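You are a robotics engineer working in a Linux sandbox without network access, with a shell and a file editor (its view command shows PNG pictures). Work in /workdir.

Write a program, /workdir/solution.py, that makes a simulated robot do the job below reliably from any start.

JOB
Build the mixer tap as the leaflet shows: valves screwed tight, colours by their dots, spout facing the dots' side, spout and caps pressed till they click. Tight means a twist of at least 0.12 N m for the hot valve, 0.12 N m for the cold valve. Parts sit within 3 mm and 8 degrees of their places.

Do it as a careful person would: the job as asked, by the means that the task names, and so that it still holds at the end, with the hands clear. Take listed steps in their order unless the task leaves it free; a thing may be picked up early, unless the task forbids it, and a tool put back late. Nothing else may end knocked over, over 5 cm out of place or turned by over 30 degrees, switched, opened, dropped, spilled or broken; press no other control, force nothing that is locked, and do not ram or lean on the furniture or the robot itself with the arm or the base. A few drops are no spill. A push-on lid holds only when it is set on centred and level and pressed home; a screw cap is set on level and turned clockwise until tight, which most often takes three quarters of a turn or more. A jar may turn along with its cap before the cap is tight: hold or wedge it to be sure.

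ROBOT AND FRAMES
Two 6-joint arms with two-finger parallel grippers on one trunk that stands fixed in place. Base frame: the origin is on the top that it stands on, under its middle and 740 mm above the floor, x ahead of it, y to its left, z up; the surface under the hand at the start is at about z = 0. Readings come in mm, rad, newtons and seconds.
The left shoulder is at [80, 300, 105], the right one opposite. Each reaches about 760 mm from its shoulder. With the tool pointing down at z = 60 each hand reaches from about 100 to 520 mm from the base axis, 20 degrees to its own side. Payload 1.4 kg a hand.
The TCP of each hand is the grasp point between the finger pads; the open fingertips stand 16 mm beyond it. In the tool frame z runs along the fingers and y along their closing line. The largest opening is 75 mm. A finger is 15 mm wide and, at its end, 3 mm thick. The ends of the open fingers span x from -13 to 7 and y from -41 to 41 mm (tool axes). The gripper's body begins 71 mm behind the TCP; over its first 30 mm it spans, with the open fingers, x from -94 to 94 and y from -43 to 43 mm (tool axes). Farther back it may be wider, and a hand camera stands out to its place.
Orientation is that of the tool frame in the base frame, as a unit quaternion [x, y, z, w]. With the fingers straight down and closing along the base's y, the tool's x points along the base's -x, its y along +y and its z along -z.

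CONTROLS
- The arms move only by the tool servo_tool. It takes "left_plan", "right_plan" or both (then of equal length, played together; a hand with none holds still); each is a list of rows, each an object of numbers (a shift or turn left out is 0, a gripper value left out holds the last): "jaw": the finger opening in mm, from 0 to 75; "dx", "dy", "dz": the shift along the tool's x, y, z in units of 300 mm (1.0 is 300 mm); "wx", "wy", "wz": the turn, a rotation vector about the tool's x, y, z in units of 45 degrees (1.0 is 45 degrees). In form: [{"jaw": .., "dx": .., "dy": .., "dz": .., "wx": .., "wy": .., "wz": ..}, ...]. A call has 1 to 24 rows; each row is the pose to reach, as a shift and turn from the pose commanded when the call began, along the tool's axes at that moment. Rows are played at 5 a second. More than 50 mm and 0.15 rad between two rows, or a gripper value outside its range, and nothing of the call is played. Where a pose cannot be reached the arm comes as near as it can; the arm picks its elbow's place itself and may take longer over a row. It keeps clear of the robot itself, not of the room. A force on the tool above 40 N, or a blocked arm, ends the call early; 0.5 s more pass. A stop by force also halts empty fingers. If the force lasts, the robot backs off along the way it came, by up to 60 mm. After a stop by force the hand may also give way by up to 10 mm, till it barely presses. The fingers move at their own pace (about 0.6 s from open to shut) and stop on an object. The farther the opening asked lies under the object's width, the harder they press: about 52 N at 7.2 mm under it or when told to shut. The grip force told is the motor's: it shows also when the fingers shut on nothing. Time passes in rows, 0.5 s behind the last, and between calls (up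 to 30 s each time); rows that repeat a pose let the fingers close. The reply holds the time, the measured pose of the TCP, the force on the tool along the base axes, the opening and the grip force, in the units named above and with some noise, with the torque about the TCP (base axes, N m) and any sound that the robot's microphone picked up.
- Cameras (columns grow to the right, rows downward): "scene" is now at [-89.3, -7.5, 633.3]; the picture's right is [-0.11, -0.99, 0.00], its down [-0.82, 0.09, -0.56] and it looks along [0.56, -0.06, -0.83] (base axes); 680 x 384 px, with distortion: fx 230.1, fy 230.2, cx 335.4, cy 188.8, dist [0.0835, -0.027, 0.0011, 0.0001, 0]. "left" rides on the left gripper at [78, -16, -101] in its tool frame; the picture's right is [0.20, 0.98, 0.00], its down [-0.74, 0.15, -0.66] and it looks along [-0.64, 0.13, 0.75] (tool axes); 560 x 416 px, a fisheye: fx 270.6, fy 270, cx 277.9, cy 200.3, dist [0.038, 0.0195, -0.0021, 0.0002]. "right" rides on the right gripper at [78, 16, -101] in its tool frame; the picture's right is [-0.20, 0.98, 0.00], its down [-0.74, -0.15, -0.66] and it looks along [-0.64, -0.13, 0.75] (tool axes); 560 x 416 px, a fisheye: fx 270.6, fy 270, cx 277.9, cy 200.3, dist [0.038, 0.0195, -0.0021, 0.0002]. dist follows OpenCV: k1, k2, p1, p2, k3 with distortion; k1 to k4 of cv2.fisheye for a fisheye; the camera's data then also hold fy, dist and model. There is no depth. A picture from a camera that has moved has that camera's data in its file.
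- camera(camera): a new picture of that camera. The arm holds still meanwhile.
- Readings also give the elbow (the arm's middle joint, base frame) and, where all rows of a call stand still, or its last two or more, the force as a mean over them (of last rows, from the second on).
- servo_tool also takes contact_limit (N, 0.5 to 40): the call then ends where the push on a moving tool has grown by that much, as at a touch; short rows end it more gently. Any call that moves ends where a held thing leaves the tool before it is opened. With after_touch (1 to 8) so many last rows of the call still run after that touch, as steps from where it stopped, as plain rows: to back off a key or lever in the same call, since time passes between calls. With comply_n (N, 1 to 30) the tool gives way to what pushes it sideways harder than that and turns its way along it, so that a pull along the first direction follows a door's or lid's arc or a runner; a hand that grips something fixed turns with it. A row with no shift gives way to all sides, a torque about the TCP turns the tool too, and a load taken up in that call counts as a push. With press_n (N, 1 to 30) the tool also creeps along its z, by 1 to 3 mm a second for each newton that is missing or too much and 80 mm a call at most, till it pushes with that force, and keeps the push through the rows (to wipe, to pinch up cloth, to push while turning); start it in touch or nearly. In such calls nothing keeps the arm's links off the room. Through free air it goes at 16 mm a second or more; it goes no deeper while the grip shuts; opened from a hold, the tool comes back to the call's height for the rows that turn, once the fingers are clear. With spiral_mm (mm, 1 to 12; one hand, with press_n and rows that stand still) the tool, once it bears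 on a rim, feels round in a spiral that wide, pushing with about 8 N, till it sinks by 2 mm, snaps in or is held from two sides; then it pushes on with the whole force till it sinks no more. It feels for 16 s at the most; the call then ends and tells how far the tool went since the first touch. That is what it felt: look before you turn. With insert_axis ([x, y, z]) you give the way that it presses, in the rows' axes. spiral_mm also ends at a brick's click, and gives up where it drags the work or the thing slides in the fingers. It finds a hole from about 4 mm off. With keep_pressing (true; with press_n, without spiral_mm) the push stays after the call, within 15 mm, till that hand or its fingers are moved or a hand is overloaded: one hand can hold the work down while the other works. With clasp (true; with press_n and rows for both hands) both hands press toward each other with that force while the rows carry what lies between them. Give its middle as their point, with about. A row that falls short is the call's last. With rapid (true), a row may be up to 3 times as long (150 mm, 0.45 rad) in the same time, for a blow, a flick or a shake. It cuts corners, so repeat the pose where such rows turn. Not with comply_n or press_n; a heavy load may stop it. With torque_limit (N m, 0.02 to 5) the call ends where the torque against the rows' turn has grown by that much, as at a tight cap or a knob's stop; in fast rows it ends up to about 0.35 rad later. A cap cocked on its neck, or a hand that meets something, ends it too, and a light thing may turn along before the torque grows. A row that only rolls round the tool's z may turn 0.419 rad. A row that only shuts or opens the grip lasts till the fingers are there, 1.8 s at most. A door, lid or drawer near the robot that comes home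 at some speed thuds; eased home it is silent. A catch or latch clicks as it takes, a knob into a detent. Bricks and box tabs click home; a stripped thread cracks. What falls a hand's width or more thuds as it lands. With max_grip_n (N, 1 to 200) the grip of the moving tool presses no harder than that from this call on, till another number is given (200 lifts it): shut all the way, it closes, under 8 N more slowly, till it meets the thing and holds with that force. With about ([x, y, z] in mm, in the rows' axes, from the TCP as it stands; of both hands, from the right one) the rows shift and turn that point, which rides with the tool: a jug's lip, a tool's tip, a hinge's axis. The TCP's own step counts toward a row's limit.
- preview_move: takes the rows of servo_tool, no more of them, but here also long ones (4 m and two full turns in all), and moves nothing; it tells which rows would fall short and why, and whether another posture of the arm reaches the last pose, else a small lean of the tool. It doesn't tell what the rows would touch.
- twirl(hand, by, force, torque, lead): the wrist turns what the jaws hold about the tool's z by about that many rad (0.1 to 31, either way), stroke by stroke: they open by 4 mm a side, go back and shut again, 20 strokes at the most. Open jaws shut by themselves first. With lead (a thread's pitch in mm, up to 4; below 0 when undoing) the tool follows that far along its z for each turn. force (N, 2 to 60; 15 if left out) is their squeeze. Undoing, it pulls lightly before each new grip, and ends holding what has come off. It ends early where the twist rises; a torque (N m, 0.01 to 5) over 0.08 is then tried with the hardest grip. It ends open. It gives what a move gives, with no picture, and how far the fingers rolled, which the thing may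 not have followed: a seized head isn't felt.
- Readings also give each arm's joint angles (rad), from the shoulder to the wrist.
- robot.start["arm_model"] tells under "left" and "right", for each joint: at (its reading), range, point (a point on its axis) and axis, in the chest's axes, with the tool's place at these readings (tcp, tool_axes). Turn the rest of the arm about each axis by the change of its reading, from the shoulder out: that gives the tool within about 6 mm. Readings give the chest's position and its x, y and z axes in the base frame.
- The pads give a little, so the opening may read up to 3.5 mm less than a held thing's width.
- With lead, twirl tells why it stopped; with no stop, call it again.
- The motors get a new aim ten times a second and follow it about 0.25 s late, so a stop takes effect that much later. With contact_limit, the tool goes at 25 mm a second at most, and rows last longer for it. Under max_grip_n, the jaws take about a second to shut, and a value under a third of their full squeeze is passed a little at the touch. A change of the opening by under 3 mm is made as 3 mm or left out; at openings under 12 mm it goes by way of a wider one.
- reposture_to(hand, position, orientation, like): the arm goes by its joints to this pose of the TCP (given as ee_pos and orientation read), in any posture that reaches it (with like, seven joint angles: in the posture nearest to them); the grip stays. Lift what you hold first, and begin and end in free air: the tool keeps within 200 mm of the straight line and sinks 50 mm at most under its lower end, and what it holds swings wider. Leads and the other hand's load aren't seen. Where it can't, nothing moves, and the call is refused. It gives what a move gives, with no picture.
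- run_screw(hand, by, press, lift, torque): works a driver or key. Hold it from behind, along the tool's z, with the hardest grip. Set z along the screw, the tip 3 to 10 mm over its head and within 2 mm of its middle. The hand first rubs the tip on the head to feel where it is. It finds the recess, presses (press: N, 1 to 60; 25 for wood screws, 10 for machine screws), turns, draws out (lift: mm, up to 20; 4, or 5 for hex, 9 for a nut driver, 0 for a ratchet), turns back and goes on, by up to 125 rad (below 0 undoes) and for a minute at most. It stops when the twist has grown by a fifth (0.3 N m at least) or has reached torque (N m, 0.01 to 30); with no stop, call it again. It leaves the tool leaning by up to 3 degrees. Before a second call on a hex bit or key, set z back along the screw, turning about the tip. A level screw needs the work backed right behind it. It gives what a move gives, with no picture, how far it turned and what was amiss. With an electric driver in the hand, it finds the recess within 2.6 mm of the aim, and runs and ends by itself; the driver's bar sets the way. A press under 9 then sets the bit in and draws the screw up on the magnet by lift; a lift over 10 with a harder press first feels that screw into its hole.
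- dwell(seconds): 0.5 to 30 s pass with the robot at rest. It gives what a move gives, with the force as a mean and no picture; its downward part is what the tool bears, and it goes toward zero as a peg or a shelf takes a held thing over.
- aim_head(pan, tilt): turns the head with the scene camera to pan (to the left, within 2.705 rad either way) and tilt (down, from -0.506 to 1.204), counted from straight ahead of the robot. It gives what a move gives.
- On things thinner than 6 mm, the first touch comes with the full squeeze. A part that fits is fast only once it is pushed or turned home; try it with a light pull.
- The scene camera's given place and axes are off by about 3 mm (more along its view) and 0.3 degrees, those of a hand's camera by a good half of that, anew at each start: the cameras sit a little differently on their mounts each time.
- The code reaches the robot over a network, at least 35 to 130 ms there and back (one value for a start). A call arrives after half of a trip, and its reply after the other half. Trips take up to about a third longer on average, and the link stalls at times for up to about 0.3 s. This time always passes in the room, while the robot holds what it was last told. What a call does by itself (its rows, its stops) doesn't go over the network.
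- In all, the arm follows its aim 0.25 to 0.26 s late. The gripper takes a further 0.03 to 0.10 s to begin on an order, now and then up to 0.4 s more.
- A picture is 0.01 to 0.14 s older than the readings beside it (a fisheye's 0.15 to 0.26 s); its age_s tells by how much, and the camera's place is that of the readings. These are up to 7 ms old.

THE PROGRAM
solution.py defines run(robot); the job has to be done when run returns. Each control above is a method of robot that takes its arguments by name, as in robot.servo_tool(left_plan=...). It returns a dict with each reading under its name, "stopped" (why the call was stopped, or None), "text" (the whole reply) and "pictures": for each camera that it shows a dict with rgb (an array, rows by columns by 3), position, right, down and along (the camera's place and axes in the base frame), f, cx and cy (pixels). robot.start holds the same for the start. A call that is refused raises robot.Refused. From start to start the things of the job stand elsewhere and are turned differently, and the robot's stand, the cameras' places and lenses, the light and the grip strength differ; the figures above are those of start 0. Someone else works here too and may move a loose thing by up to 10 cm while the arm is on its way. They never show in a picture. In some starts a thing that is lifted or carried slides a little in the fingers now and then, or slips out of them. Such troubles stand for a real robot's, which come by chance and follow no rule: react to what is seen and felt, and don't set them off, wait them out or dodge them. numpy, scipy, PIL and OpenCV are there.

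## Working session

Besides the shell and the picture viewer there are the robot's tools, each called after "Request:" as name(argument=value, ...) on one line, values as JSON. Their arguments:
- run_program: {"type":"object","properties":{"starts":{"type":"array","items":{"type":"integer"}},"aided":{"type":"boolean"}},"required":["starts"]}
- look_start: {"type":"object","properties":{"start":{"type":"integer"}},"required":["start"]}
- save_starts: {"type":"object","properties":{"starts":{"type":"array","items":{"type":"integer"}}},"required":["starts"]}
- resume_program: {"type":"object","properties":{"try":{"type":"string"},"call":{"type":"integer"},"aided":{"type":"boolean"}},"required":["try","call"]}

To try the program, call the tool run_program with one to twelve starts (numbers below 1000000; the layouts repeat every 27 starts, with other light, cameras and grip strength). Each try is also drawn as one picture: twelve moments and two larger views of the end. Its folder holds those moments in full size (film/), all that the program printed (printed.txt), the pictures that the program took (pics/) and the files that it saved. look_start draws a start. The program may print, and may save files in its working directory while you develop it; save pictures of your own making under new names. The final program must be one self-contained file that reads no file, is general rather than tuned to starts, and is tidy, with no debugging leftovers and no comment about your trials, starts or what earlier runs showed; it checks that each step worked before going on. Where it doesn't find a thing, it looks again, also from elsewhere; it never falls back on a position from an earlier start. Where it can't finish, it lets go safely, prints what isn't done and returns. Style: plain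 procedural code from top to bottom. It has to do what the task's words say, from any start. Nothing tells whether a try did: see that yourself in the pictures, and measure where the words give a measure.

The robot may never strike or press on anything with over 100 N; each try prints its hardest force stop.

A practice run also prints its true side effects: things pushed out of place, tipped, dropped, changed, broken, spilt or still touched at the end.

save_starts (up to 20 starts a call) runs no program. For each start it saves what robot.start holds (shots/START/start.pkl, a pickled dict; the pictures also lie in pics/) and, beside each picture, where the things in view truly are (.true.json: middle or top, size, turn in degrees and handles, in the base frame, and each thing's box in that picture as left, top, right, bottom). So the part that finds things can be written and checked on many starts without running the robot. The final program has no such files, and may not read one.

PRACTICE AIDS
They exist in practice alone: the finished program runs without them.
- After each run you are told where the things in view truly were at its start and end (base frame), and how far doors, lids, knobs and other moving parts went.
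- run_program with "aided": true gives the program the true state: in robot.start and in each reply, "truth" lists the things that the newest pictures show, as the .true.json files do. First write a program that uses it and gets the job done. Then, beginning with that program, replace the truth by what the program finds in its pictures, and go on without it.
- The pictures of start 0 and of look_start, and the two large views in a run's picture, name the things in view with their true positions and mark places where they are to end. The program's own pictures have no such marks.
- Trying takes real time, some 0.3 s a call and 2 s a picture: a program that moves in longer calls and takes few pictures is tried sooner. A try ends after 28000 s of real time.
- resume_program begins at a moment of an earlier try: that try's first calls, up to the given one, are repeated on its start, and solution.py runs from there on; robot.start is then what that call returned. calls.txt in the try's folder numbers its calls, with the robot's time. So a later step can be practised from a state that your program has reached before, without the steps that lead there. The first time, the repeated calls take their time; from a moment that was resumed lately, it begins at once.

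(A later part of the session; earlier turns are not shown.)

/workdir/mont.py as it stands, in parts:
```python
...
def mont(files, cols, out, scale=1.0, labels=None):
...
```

Request:
run_program(starts=[197,198,199,200,201,202,203,204,205,206,207,208])

```text
start 197: the program ran to its end; ended at 1437 s after 743 calls; force stops 0; side effects: none; picture: runs/082_start197/film.png
truly, at the start (base frame, mm): valve cover middle [191.0, -62.0, 13.0], turned 42.0 degrees; cross handle middle [114.0, -18.0, 9.0], turned -150.0 degrees; valve cover middle [745.0, -275.0, 13.0], turned 113.0 degrees; cross handle middle [336.0, -363.0, 9.0], turned -33.0 degrees; hot valve middle [354.0, -89.0, 11.0], turned 66.0 degrees; index cap middle [534.0, -511.0, 6.0], turned 28.0 degrees; cold valve middle [297.0, -28.0, 42.0], turned 100.0 degrees; index cap middle [139.0, -81.0, 6.0], turned 37.0 degrees; spout middle [599.0, -306.0, 88.0], turned -45.0 degrees; tap leaflet middle [593.0, -11.0, 133.0], turned -45.0 degrees
truly, at the end (base frame, mm): valve cover middle [329.0, -188.0, 75.0], turned 116.0 degrees; cross handle middle [329.0, -188.0, 97.0], turned 135.0 degrees; valve cover middle [435.0, -293.0, 75.0], turned 161.0 degrees; cross handle middle [435.0, -294.0, 97.0], turned -43.0 degrees; hot valve middle [329.0, -187.0, 77.0], turned -104.0 degrees; index cap middle [329.0, -187.0, 113.0], turned 58.0 degrees; index cap middle [435.0, -293.0, 113.0], turned -132.0 degrees; spout middle [352.0, -271.0, 123.0], turned -45.0 degrees
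The tap is built.

start 198: the program ran to its end; ended at 1466 s after 719 calls; force stops 0; side effects: none; picture: runs/082_start198/film.png
truly, at the start (base frame, mm): valve cover middle [353.0, 36.0, 13.0], turned 120.0 degrees; cross handle middle [447.0, 155.0, 9.0], turned 111.0 degrees; valve cover middle [101.0, -59.0, 13.0], turned 171.0 degrees; cross handle middle [-66.0, -81.0, 9.0], turned 57.0 degrees; hot valve middle [502.0, 233.0, 42.0], turned -135.0 degrees; index cap middle [79.0, 2.0, 6.0], turned 50.0 degrees; cold valve middle [630.0, 248.0, 11.0], turned 102.0 degrees; index cap middle [457.0, 413.0, 6.0], turned -154.0 degrees; spout middle [224.0, -69.0, 88.0], turned -135.0 degrees; tap leaflet middle [571.0, -44.0, 133.0], turned -139.0 degrees
truly, at the end (base frame, mm): valve cover middle [236.0, 95.0, 75.0], turned 89.0 degrees; cross handle middle [343.0, 202.0, 97.0], turned 138.0 degrees; valve cover middle [343.0, 202.0, 75.0], turned -157.0 degrees; cross handle middle [237.0, 96.0, 97.0], turned 43.0 degrees; index cap middle [237.0, 95.0, 113.0], turned -170.0 degrees; spout middle [260.0, 179.0, 123.0], turned -135.0 degrees
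The tap is built.

start 199: the program ran to its end; ended at 1464 s after 735 calls; force stops 0; side effects: none; picture: runs/082_start199/film.png
truly, at the start (base frame, mm): valve cover middle [271.0, -46.0, 13.0], turned 115.0 degrees; cross handle middle [306.0, 478.0, 9.0], turned 170.0 degrees; valve cover middle [84.0, 156.0, 13.0], turned 10.0 degrees; cross handle middle [149.0, -245.0, 9.0], turned -10.0 degrees; hot valve middle [547.0, 181.0, 11.0], turned 0.0 degrees; index cap middle [70.0, 82.0, 6.0], turned -102.0 degrees; cold valve middle [600.0, 258.0, 11.0], turned -146.0 degrees; index cap middle [410.0, 305.0, 6.0], turned -18.0 degrees; spout middle [189.0, -104.0, 88.0], turned -135.0 degrees; tap leaflet middle [507.0, -113.0, 133.0], turned -136.0 degrees
truly, at the end (base frame, mm): valve cover middle [308.0, 166.0, 75.0], turned 84.0 degrees; cross handle middle [307.0, 166.0, 97.0], turned 43.0 degrees; valve cover middle [202.0, 60.0, 75.0], turned -20.0 degrees; cross handle middle [202.0, 60.0, 97.0], turned 136.0 degrees; index cap middle [308.0, 166.0, 113.0], turned -42.0 degrees; index cap middle [202.0, 60.0, 113.0], turned -49.0 degrees; spout middle [225.0, 144.0, 123.0], turned -135.0 degrees
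The tap is built.

start 200: the program ran to its end; ended at 1233 s after 651 calls; force stops 0; side effects: none; picture: runs/082_start200/film.png
truly, at the start (base frame, mm): cross handle middle [430.0, 116.0, 9.0], turned -147.0 degrees; valve cover middle [72.0, 74.0, 13.0], turned 128.0 degrees; cross handle middle [241.0, 278.0, 9.0], turned -71.0 degrees; hot valve middle [474.0, 202.0, 11.0], turned -123.0 degrees; index cap middle [135.0, 19.0, 6.0], turned 19.0 degrees; cold valve middle [442.0, 314.0, 11.0], turned 67.0 degrees; index cap middle [473.0, 489.0, 6.0], turned 103.0 degrees; spout middle [260.0, -33.0, 88.0], turned -135.0 degrees; tap leaflet middle [596.0, 46.0, 133.0], turned -139.0 degrees
truly, at the end (base frame, mm): valve cover middle [272.0, 131.0, 75.0], turned 119.0 degrees; cross handle middle [273.0, 131.0, 97.0], turned 131.0 degrees; valve cover middle [379.0, 237.0, 75.0], turned -144.0 degrees; cross handle middle [379.0, 237.0, 97.0], turned -46.0 degrees; index cap middle [378.0, 237.0, 113.0], turned 153.0 degrees; index cap middle [272.0, 131.0, 113.0], turned 14.0 degrees; spout middle [296.0, 215.0, 123.0], turned -136.0 degrees
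The tap is built.

start 201: the program ran to its end; ended at 1509 s after 757 calls; force stops 0; side effects: none; picture: runs/082_start201/film.png
truly, at the start (base frame, mm): valve cover middle [289.0, -366.0, 13.0], turned 125.0 degrees; cross handle middle [249.0, -294.0, 9.0], turned 70.0 degrees; valve cover middle [675.0, -396.0, 13.0], turned -9.0 degrees; cross handle middle [585.0, -509.0, 9.0], turned -111.0 degrees; hot valve middle [323.0, -76.0, 11.0], turned -158.0 degrees; index cap middle [551.0, -689.0, 6.0], turned 60.0 degrees; cold valve middle [402.0, -39.0, 11.0], turned -78.0 degrees; index cap middle [232.0, 134.0, 6.0], turned -170.0 degrees; spout middle [599.0, -306.0, 88.0], turned -45.0 degrees; tap leaflet middle [548.0, 49.0, 133.0], turned -39.0 degrees
truly, at the end (base frame, mm): valve cover middle [328.0, -187.0, 75.0], turned -145.0 degrees; cross handle middle [329.0, -187.0, 97.0], turned 44.0 degrees; valve cover middle [435.0, -293.0, 75.0], turned -69.0 degrees; cross handle middle [435.0, -294.0, 97.0], turned -48.0 degrees; index cap middle [329.0, -187.0, 113.0], turned 135.0 degrees; index cap middle [435.0, -293.0, 113.0], turned 69.0 degrees; spout middle [352.0, -271.0, 123.0], turned -45.0 degrees
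The tap is built.

start 202: the program ran to its end; ended at 1637 s after 861 calls; force stops 0; side effects: none; picture: runs/082_start202/film.png
truly, at the start (base frame, mm): valve cover middle [691.0, 413.0, 13.0], turned -28.0 degrees; cross handle middle [724.0, 238.0, 9.0], turned 35.0 degrees; valve cover middle [222.0, 173.0, 13.0], turned 108.0 degrees; cross handle middle [171.0, 1.0, 9.0], turned 117.0 degrees; hot valve middle [427.0, 291.0, 11.0], turned -158.0 degrees; index cap middle [93.0, -140.0, 6.0], turned -1.0 degrees; cold valve middle [521.0, 347.0, 11.0], turned -52.0 degrees; index cap middle [604.0, 419.0, 6.0], turned -99.0 degrees; spout middle [260.0, -104.0, 88.0], turned -135.0 degrees; tap leaflet middle [569.0, -19.0, 133.0], turned -143.0 degrees
truly, at the end (base frame, mm): valve cover middle [272.0, 60.0, 75.0], turned -135.0 degrees; cross handle middle [272.0, 60.0, 97.0], turned 45.0 degrees; valve cover middle [378.0, 166.0, 75.0], turned 63.0 degrees; cross handle middle [378.0, 166.0, 97.0], turned 135.0 degrees; index cap middle [378.0, 166.0, 113.0], turned 89.0 degrees; index cap middle [272.0, 60.0, 113.0], turned 142.0 degrees; spout middle [295.0, 143.0, 123.0], turned -135.0 degrees
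The tap is built.

start 203: the program ran to its end; ended at 1602 s after 730 calls; force stops 0; side effects: none; picture: runs/082_start203/film.png
truly, at the start (base frame, mm): valve cover middle [639.0, 179.0, 13.0], turned 112.0 degrees; cross handle middle [679.0, 336.0, 9.0], turned -77.0 degrees; valve cover middle [179.0, 173.0, 13.0], turned 27.0 degrees; cross handle middle [140.0, -167.0, 9.0], turned -155.0 degrees; hot valve middle [448.0, 125.0, 15.0], turned -59.0 degrees; index cap middle [106.0, -107.0, 6.0], turned -93.0 degrees; cold valve middle [601.0, 127.0, 11.0], turned 146.0 degrees; index cap middle [429.0, 335.0, 6.0], turned -99.0 degrees; spout middle [260.0, -104.0, 88.0], turned -135.0 degrees; tap leaflet middle [589.0, -110.0, 133.0], turned -134.0 degrees
truly, at the end (base frame, mm): valve cover middle [272.0, 60.0, 75.0], turned 32.0 degrees; cross handle middle [378.0, 166.0, 97.0], turned -136.0 degrees; valve cover middle [379.0, 166.0, 75.0], turned 29.0 degrees; cross handle middle [272.0, 60.0, 97.0], turned -133.0 degrees; index cap middle [378.0, 166.0, 113.0], turned -78.0 degrees; index cap middle [272.0, 60.0, 113.0], turned -175.0 degrees; spout middle [295.0, 143.0, 123.0], turned -135.0 degrees
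The tap is built.

start 204: the program ran to its end; ended at 1388 s after 747 calls; force stops 0; side effects: none; picture: runs/082_start204/film.png
truly, at the start (base frame, mm): valve cover middle [249.0, 156.0, 13.0], turned 21.0 degrees; cross handle middle [580.0, 496.0, 9.0], turned -52.0 degrees; valve cover middle [379.0, -23.0, 13.0], turned 162.0 degrees; cross handle middle [167.0, 187.0, 9.0], turned -108.0 degrees; hot valve middle [522.0, 127.0, 11.0], turned 98.0 degrees; index cap middle [82.0, -47.0, 6.0], turned -76.0 degrees; cold valve middle [610.0, 202.0, 11.0], turned 36.0 degrees; index cap middle [455.0, 376.0, 6.0], turned 42.0 degrees; spout middle [260.0, -104.0, 88.0], turned -135.0 degrees; tap leaflet middle [525.0, -131.0, 133.0], turned -130.0 degrees
truly, at the end (base frame, mm): valve cover middle [272.0, 60.0, 75.0], turned -28.0 degrees; cross handle middle [379.0, 166.0, 97.0], turned -136.0 degrees; valve cover middle [379.0, 166.0, 75.0], turned -122.0 degrees; cross handle middle [272.0, 60.0, 97.0], turned -137.0 degrees; index cap middle [378.0, 166.0, 113.0], turned -167.0 degrees; index cap middle [272.0, 60.0, 113.0], turned -3.0 degrees; spout middle [295.0, 143.0, 123.0], turned -135.0 degrees
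The tap is built.

start 205: the program ran to its end; ended at 1715 s after 865 calls; force stops 0; side effects: none; picture: runs/082_start205/film.png
truly, at the start (base frame, mm): valve cover middle [304.0, 135.0, 13.0], turned 114.0 degrees; cross handle middle [195.0, -82.0, 9.0], turned 60.0 degrees; valve cover middle [452.0, -170.0, 13.0], turned -93.0 degrees; cross handle middle [537.0, -182.0, 9.0], turned 174.0 degrees; hot valve middle [234.0, -4.0, 11.0], turned 163.0 degrees; index cap middle [730.0, -6.0, 6.0], turned 115.0 degrees; cold valve middle [177.0, 44.0, 11.0], turned 161.0 degrees; index cap middle [89.0, -43.0, 6.0], turned 135.0 degrees; spout middle [640.0, 107.0, 88.0], turned 0.0 degrees; tap leaflet middle [487.0, 354.0, 133.0], turned 1.0 degrees
truly, at the end (base frame, mm): valve cover middle [365.0, 0.0, 75.0], turned 8.0 degrees; cross handle middle [365.0, 0.0, 97.0], turned 2.0 degrees; valve cover middle [515.0, 0.0, 75.0], turned -95.0 degrees; cross handle middle [515.0, 0.0, 97.0], turned -179.0 degrees; index cap middle [365.0, 0.0, 113.0], turned 141.0 degrees; index cap middle [515.0, 0.0, 113.0], turned 31.0 degrees; spout middle [440.0, -43.0, 123.0], turned 0.0 degrees
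The tap is built.

start 206: the program ran to its end; ended at 1379 s after 679 calls; force stops 2, the hardest at 41 N; side effects: none; picture: runs/082_start206/film.png
truly, at the start (base frame, mm): valve cover middle [415.0, 304.0, 13.0], turned 0.0 degrees; cross handle middle [265.0, 397.0, 9.0], turned -117.0 degrees; valve cover middle [227.0, 179.0, 13.0], turned -30.0 degrees; cross handle middle [143.0, 5.0, 9.0], turned 5.0 degrees; hot valve middle [469.0, 75.0, 11.0], turned 169.0 degrees; index cap middle [210.0, -188.0, 6.0], turned -11.0 degrees; cold valve middle [605.0, 149.0, 11.0], turned -32.0 degrees; index cap middle [663.0, 164.0, 6.0], turned -148.0 degrees; spout middle [260.0, -104.0, 88.0], turned -135.0 degrees; tap leaflet middle [496.0, -169.0, 133.0], turned -145.0 degrees
truly, at the end (base frame, mm): valve cover middle [378.0, 166.0, 75.0], turned 0.0 degrees; cross handle middle [378.0, 166.0, 97.0], turned 133.0 degrees; valve cover middle [272.0, 60.0, 75.0], turned 60.0 degrees; cross handle middle [272.0, 60.0, 97.0], turned -47.0 degrees; index cap middle [378.0, 166.0, 113.0], turned 32.0 degrees; index cap middle [272.0, 60.0, 113.0], turned 166.0 degrees; spout middle [295.0, 143.0, 123.0], turned -135.0 degrees
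The tap is built.

start 207: the program ran to its end; ended at 1957 s after 867 calls; force stops 0; side effects: none; picture: runs/082_start207/film.png
truly, at the start (base frame, mm): valve cover middle [497.0, 493.0, 13.0], turned 103.0 degrees; cross handle middle [210.0, 215.0, 9.0], turned -178.0 degrees; valve cover middle [330.0, -239.0, 13.0], turned -39.0 degrees; cross handle middle [147.0, 29.0, 9.0], turned -79.0 degrees; hot valve middle [538.0, 79.0, 11.0], turned 63.0 degrees; index cap middle [29.0, -153.0, 6.0], turned -22.0 degrees; cold valve middle [647.0, 213.0, 11.0], turned 102.0 degrees; index cap middle [708.0, 318.0, 6.0], turned 65.0 degrees; spout middle [260.0, -104.0, 88.0], turned -135.0 degrees; tap leaflet middle [596.0, -64.0, 133.0], turned -134.0 degrees
truly, at the end (base frame, mm): valve cover middle [272.0, 60.0, 75.0], turned 30.0 degrees; cross handle middle [272.0, 60.0, 97.0], turned -136.0 degrees; valve cover middle [378.0, 166.0, 75.0], turned -81.0 degrees; cross handle middle [379.0, 166.0, 97.0], turned -47.0 degrees; index cap middle [378.0, 166.0, 113.0], turned 110.0 degrees; index cap middle [272.0, 60.0, 113.0], turned -40.0 degrees; spout middle [295.0, 144.0, 123.0], turned -136.0 degrees
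The tap is built.

start 208: the program ran to its end; ended at 1273 s after 669 calls; force stops 0; side effects: none; picture: runs/082_start208/film.png
truly, at the start (base frame, mm): valve cover middle [240.0, 601.0, 13.0], turned 163.0 degrees; cross handle middle [447.0, 580.0, 9.0], turned 102.0 degrees; valve cover middle [27.0, 119.0, 13.0], turned -149.0 degrees; cross handle middle [213.0, -47.0, 9.0], turned -73.0 degrees; hot valve middle [327.0, 418.0, 11.0], turned 159.0 degrees; index cap middle [374.0, -137.0, 6.0], turned 39.0 degrees; cold valve middle [384.0, 645.0, 11.0], turned 179.0 degrees; index cap middle [287.0, 739.0, 6.0], turned 59.0 degrees; spout middle [357.0, 60.0, 88.0], turned -90.0 degrees; tap leaflet middle [563.0, 303.0, 133.0], turned -87.0 degrees
truly, at the end (base frame, mm): valve cover middle [250.0, 334.0, 75.0], turned -152.0 degrees; cross handle middle [250.0, 335.0, 97.0], turned 88.0 degrees; valve cover middle [251.0, 185.0, 75.0], turned 136.0 degrees; cross handle middle [250.0, 185.0, 97.0], turned -1.0 degrees; index cap middle [250.0, 335.0, 113.0], turned 112.0 degrees; index cap middle [250.0, 185.0, 113.0], turned -14.0 degrees; spout middle [207.0, 261.0, 123.0], turned -91.0 degrees
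The tap is built.
```

```bash
cd /workdir && ls runs | tail -15 && ls runs/082_start198* && ls runs/082_start198*/pics | tail -8 && cat mont.py && cat runs/082_start198*/printed.txt | tail -30
```

```text
081_start194
081_start195
081_start196
082_start197
082_start198
082_start199
082_start200
082_start201
082_start202
082_start203
082_start204
082_start205
082_start206
082_start207
082_start208
calls.txt
film
film.png
pics
printed.txt
solution.py
769_left.json
769_left.png
771_left.json
771_left.png
774_left.json
774_left.png
776_left.json
776_left.png
import sys, cv2, numpy as np
def mont(files, cols, out, scale=1.0, labels=None):
    ims=[cv2.imread(f) if isinstance(f,str) else f for f in files]
    ims=[cv2.resize(i,None,fx=scale,fy=scale,interpolation=cv2.INTER_CUBIC if scale>1 else cv2.INTER_AREA) for i in ims]
    h=max(i.shape[0] for i in ims); w=max(i.shape[1] for i in ims)
    rows=(len(ims)+cols-1)//cols
    M=np.zeros((rows*h,cols*w,3),np.uint8)
    for k,i in enumerate(ims):
        r,c=divmod(k,cols); M[r*h:r*h+i.shape[0],c*w:c*w+i.shape[1]]=i
        if labels: cv2.putText(M,str(labels[k]),(c*w+4,r*h+16),cv2.FONT_HERSHEY_SIMPLEX,0.55,(0,255,255),1)
    cv2.imwrite(out,M)
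if __name__=='__main__':
    mont(sys.argv[4:],int(sys.argv[1]),sys.argv[3],float(sys.argv[2]),[f.split('/')[-1] for f in sys.argv[4:]])
The tap is built.
```

```bash
cd /workdir && for s in $(seq 197 208); do d=runs/082_start$s; echo $s $(ls $d/pics/*.png | wc -l) $(wc -l < $d/calls.txt) $(ls $d/pics/*.png | sort -V | tail -3 | xargs -n1 basename); done; tail -12 runs/082_start198/calls.txt | cut -c1-220; ls runs/082_start198/film; cmp solution.py runs/082_start198/solution.py && echo same
```

```text
197 140 743 782_right.png 795_right.png 797_right.png
198 135 719 771_left.png 774_left.png 776_left.png
199 133 735 785_left.png 788_left.png 790_left.png
200 119 651 697_left.png 701_left.png 703_left.png
201 149 757 807_right.png 811_right.png 813_right.png
202 163 861 898_right.png 916_left.png 918_left.png
203 134 730 781_left.png 784_left.png 786_left.png
204 137 747 796_left.png 799_left.png 801_left.png
205 136 865 902_right.png 918_left.png 922_left.png
206 123 679 725_left.png 729_left.png 731_left.png
207 163 867 908_right.png 924_left.png 926_left.png
208 114 669 715_left.png 718_left.png 720_left.png
708 1434.9 s servo_tool
709 1437.3 s servo_tool
710 1437.3 s camera
711 1440.4 s servo_tool
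712 1440.5 s camera
713 1447.9 s servo_tool
714 1452.5 s servo_tool
715 1452.5 s camera
716 1455.7 s servo_tool
717 1455.8 s camera
718 1462.8 s servo_tool
719 1466.4 s servo_tool
00_0s.png
01_41s.png
02_79s.png
03_142s.png
04_212s.png
05_345s.png
06_483s.png
07_705s.png
08_829s.png
09_1022s.png
10_1201s.png
11_1466s.png
same
```

View /workdir/runs/082_start198/film.png

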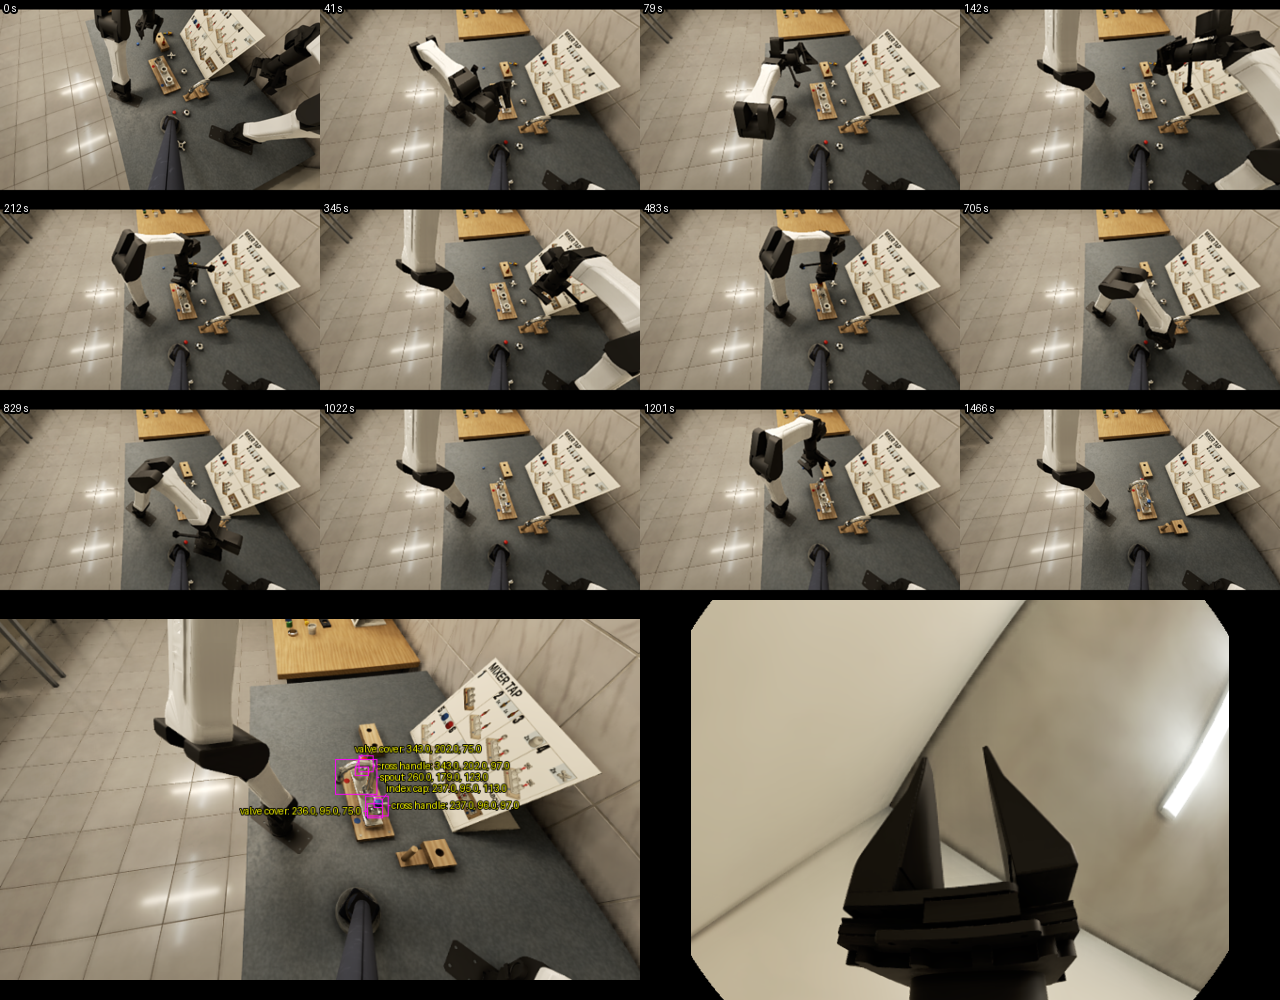

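```bash
cd /workdir && python3 -c "
import glob,os
from mont import mont
for name,rng in (('a',range(197,203)),('b',range(203,209))):
    fs=[];ls=[]
    for s in rng:
        p=sorted([f for f in glob.glob(f'runs/082_start{s}/pics/*.png') if 'scene' not in f],key=lambda f:int(os.path.basename(f).split('_')[0]))
        for f in p[-2:]:
            fs.append(f); ls.append(f'{s} '+os.path.basename(f))
    mont(fs,4,f'/tmp/end_{name}.png',0.85,ls)
"
```

```text
(no output)
```

View /tmp/end_a.png

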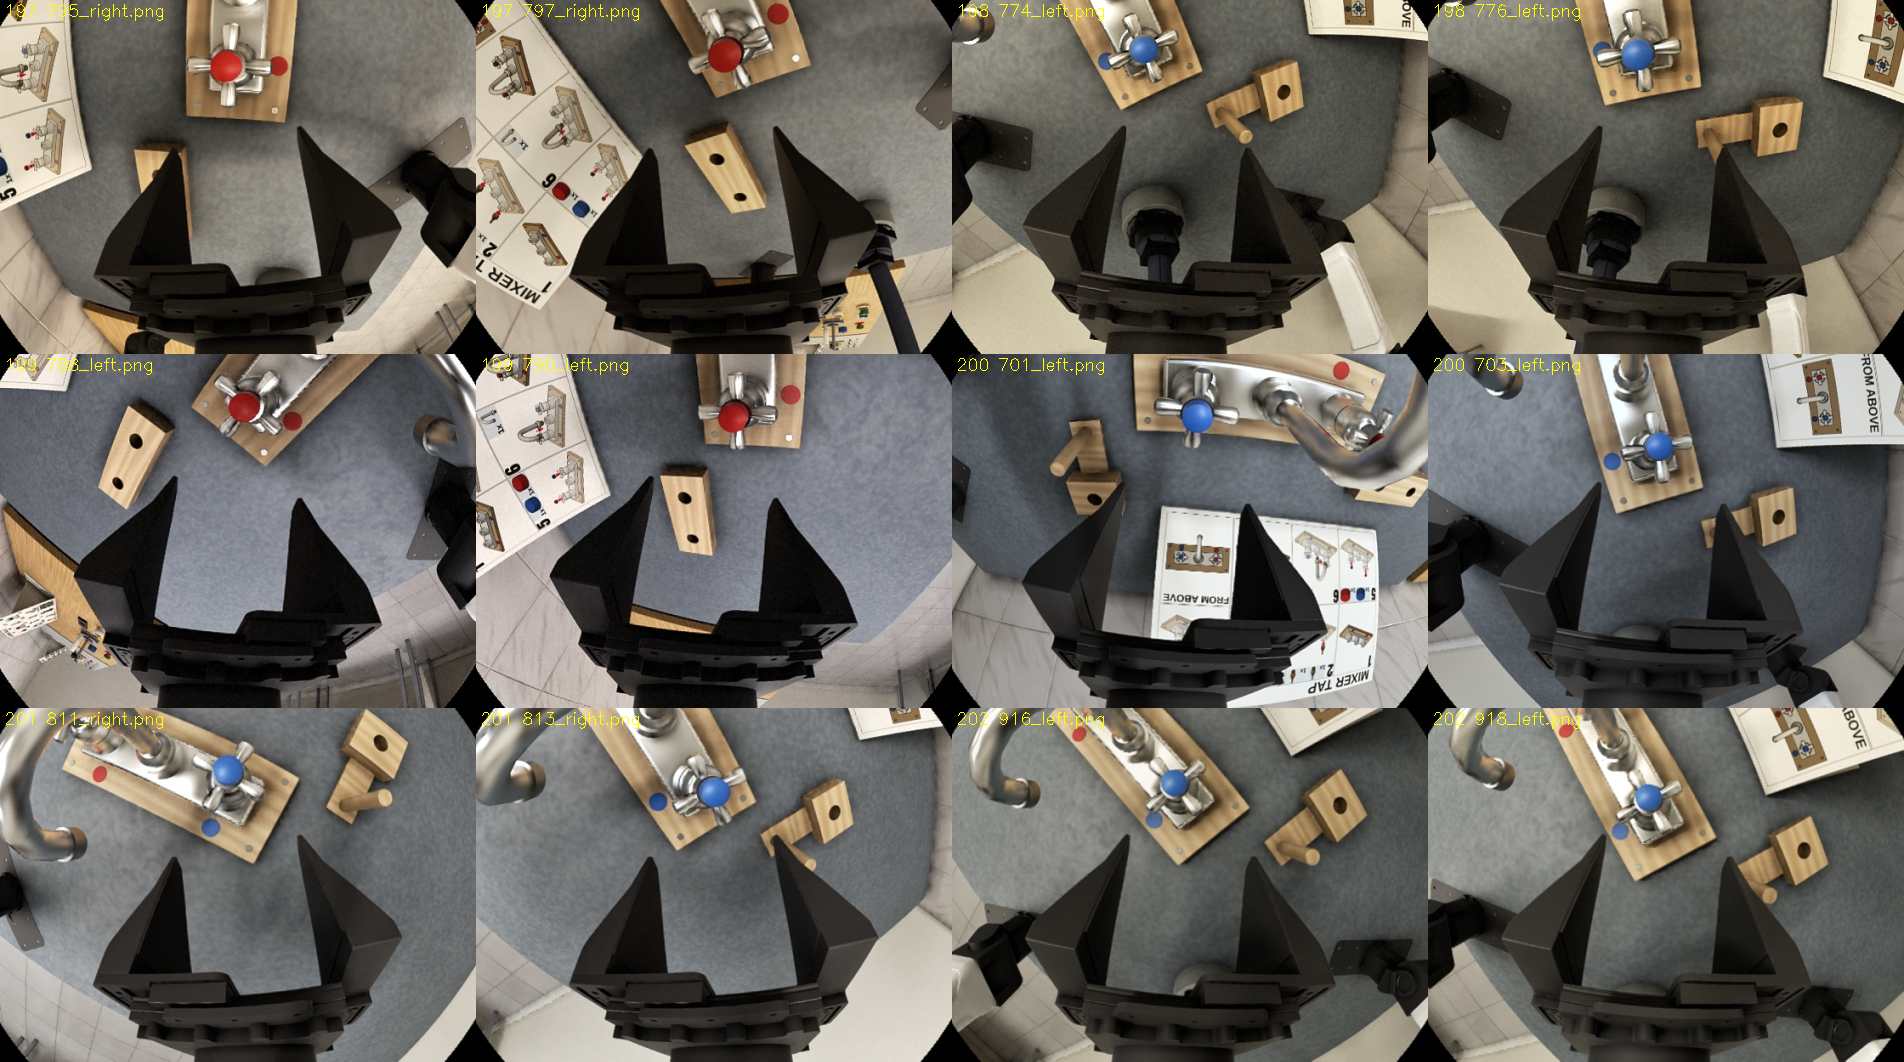

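View /tmp/end_b.png

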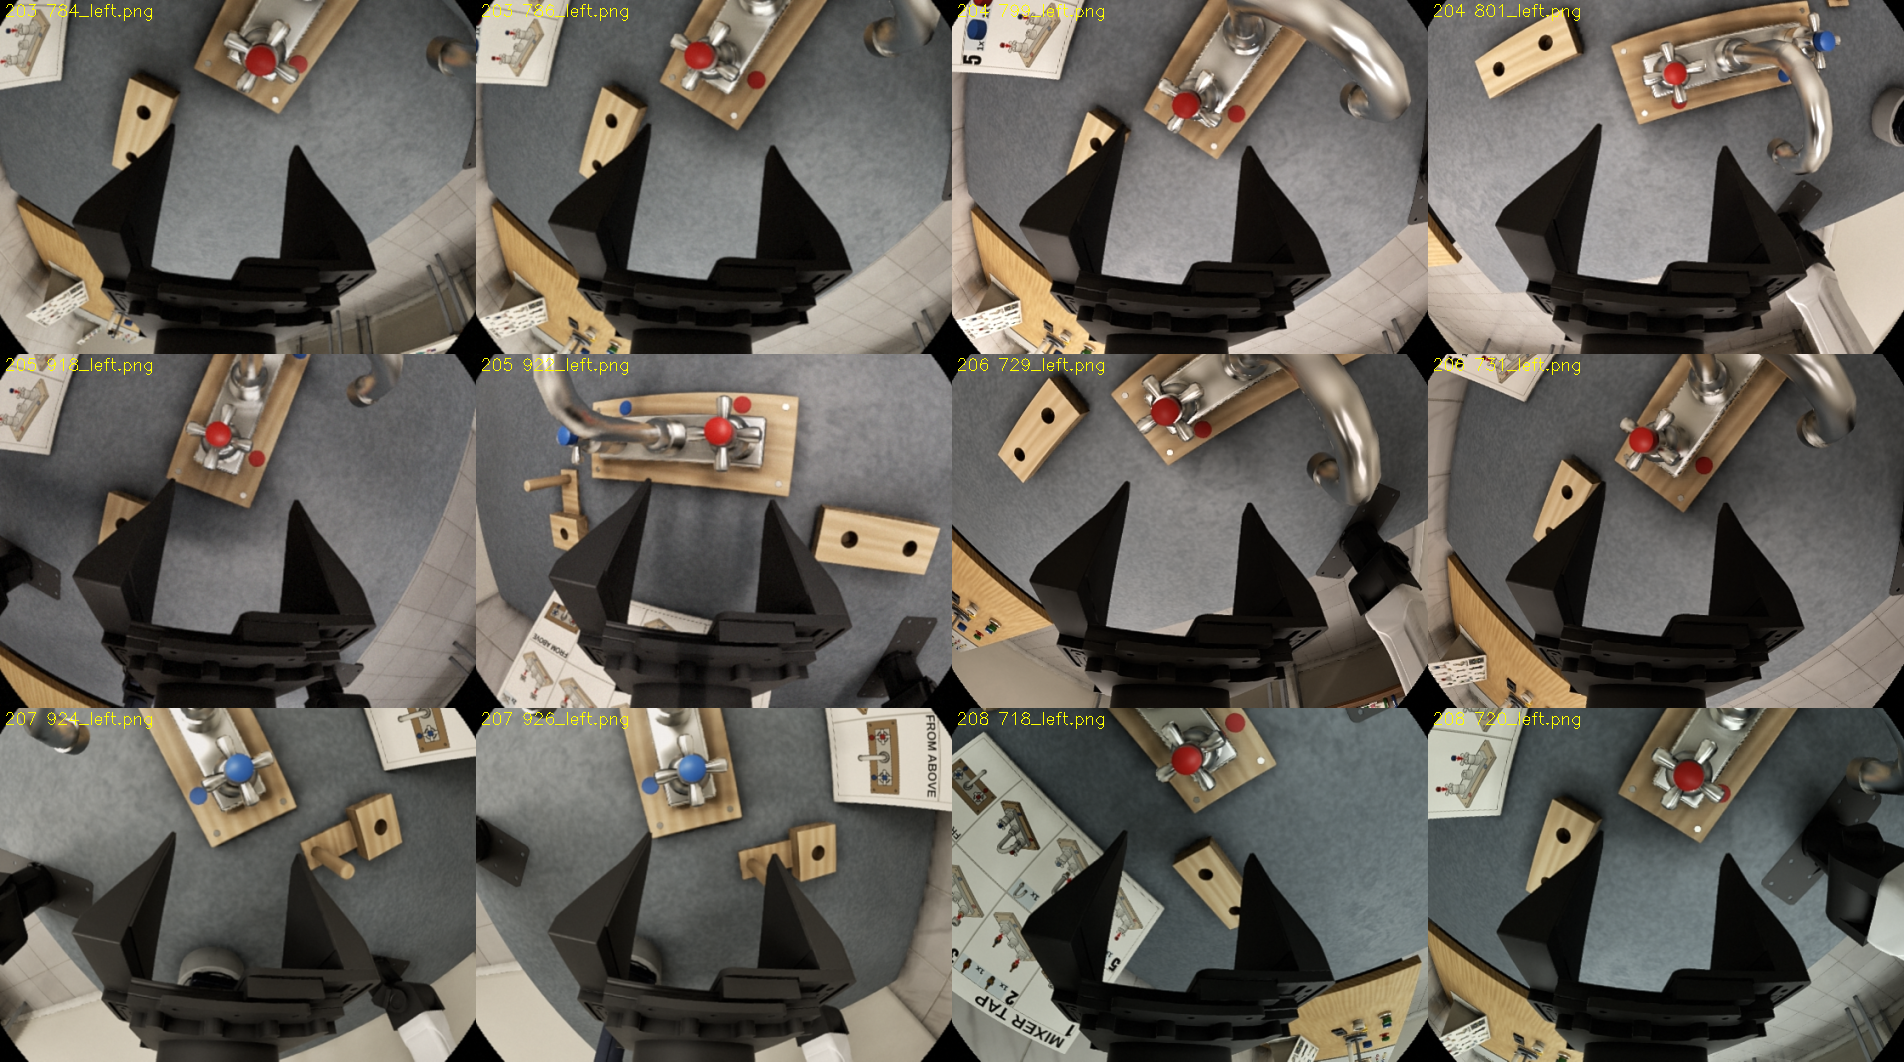

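```bash
cd /workdir && python3 -c "
import glob,os
from mont import mont
p=sorted(glob.glob('runs/082_start198/pics/*.png'),key=lambda f:int(os.path.basename(f).split('_')[0]))
fs=p[-12:]
mont(fs,4,'/tmp/end_198.png',0.75,[os.path.basename(f) for f in fs])
"; tail -120 solution.py
```

```text
def put_in_place(hand, side, loosely):
    """Takes the held part to its seat and lets it go there. One that clicks is pressed first, unless it is to stay loose.

    A cap that doesn't click may not be on its stem at all, so it is lifted and fed anew."""
    part, NOW["clicked"] = ARM[hand]["held"], False
    kind, misses = part["kind"], WORLD["misses"]
    for _ in range(3):
        score, seat = best_seat(hand, kind, side, part["in_hand"], part["width"], obstacles(hand))
        fed = score > -50 and feed(hand, chain(inverse(WORLD["board"]), seat))
        if fed and kind == "cap":
            park(OTHER[hand])
            press_home(hand, part)
            fed = NOW["clicked"]
            if not fed:
                nudge(hand, 15 * UP)
        if fed or not holding(hand) or kind != "spout" and WORLD["misses"] >= misses + len(OFFSETS):
            break
    if fed and kind == "spout" and not loosely and on_axis(part["in_hand"]) and abs(off_front(seat)) < 0.1:
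        press_home(hand, dict(part, pose=seat))
    park(OTHER[hand])
    if fed:
        part.update(seated=(kind, side), clicked=NOW["clicked"])
        let_go(hand, shifted(seat, -THREAD * UP * (kind == "valve")))
    elif not is_known(part) and length(WORLD["search_centre"] - seat_of(kind, side)[0] * FLAT) < 60:
        look_on_seat(kind, side)


def plan_for(parts, side):
    """The part to take next and how: straight to its seat, by way of a better spot, or first dragged out of a tight place."""
    tight = []
    for planner in (lambda part: onward_plan(part, part["pose"], side), lambda part: detour_plan(part, side), swing_plan, drag_plan):
        plans = [(part, plan) for part in parts for plan in [planner(part)] if plan]
        for part, plan in sorted(plans, key=lambda pair: -pair[1]["score"]):
            easy = plan["score"] > -3.3 or "spot" in plan and plan["ease"] > -2.6 or part["kind"] == "spout"
            if plan["gain"] > 0.3 + 0.5 * part.get("drags", 0) if "gain" in plan else easy:
                return part, plan
            tight.append((part, plan))
    return tight[0] if tight else (None, None)


def mount(kind, side, loosely=False):
    """Finds a part of this kind and gets it to its seat, trying again after whatever goes amiss on the way.

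    Where the spout on its stand bars the way to a part, it waits loosely in its socket till its turn comes."""
    searches, dead_ends, WORLD["misses"], NOW["clicked"] = 0, 0, 0, False
    for _ in range(40):
        for hand in SIDE:
            set_aside(hand)
        for part in [part for part in WORLD["parts"] if part["seated"] == (kind, side)]:
            done = (kind != "spout" or turn_to_front(part)) and (loosely or make_fast(part))
            if done or is_known(part):
                return done
        parts = find_parts(kind, side, 1)
        if not parts:
            searches += 1
            if searches > 2:
                return False
            WORLD["fallen"].add(kind)
            search_again(WORLD["search_centre"])
            look_on_seat(kind, side)
            continue
        unchecked = [part for part in parts if kind == "handle" and kind in WORLD["fallen"] and "upturned" not in part]
        if unchecked:
            unchecked[0]["upturned"] = is_upturned(unchecked[0])
            continue
        part, plan = plan_for(parts, side)
        if not plan or plan.get("gain", 9) < 0.6:
            gaps = [length(spout["pose"][0] - parts[0]["pose"][0]) for spout in loose_parts("spout") if spout is not parts[0]]
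            if min(gaps, default=999) < 250 and mount("spout", None, True):
                continue
        if not plan:
            dead_ends += 1
            if dead_ends > 8:
                return False
            for part in parts:
                part["range"] = 0 if part.get("in_stand") else 999
            continue
        hand, part["lay"] = plan["hand"], part["pose"]
        if "way" in plan:
            drag(part, plan)
            continue
        if not pick_up(part, plan):
            continue
        if "spot" in plan:
            put_down(hand, plan["spot"])
        else:
            put_in_place(hand, side, loosely)
    return False


def carry_out(kind, side):
    """Does one step of the leaflet, and begins it anew if a fit or a plan breaks down in its arithmetic."""
    for _ in range(3):
        try:
            return mount(kind, side)
        except (ValueError, IndexError, TypeError) as error:
            print(f"Beginning the {kind} anew after: {error}")
    return False


def run(robot):
    NOW.update(robot.start, robot=robot)
    note_mounts(robot.start)
    for hand in SIDE:
        raise_arm(hand)
    left_over, square = list(STEPS), {}
    if survey_station() and survey_parts():
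        while left_over and carry_out(*left_over[0]):
            kind, side = left_over.pop(0)
            for part in WORLD["parts"] if kind in CLICKING else ():
                if part["seated"] and part["kind"] == "handle" and side in (None, part["seated"][1]):
                    square[part["seated"][1]] = square_up(part)
        for hand in SIDE:
            set_aside(hand)
            park(hand)
    faults = [f"the {side} {kind}" if side else f"the {kind}" for kind, side in left_over]
    faults += [f"squaring the {side} handle" for side in square if not square[side]]
    print("Not done: " + ", ".join(faults) if faults else "The tap is built.")
```

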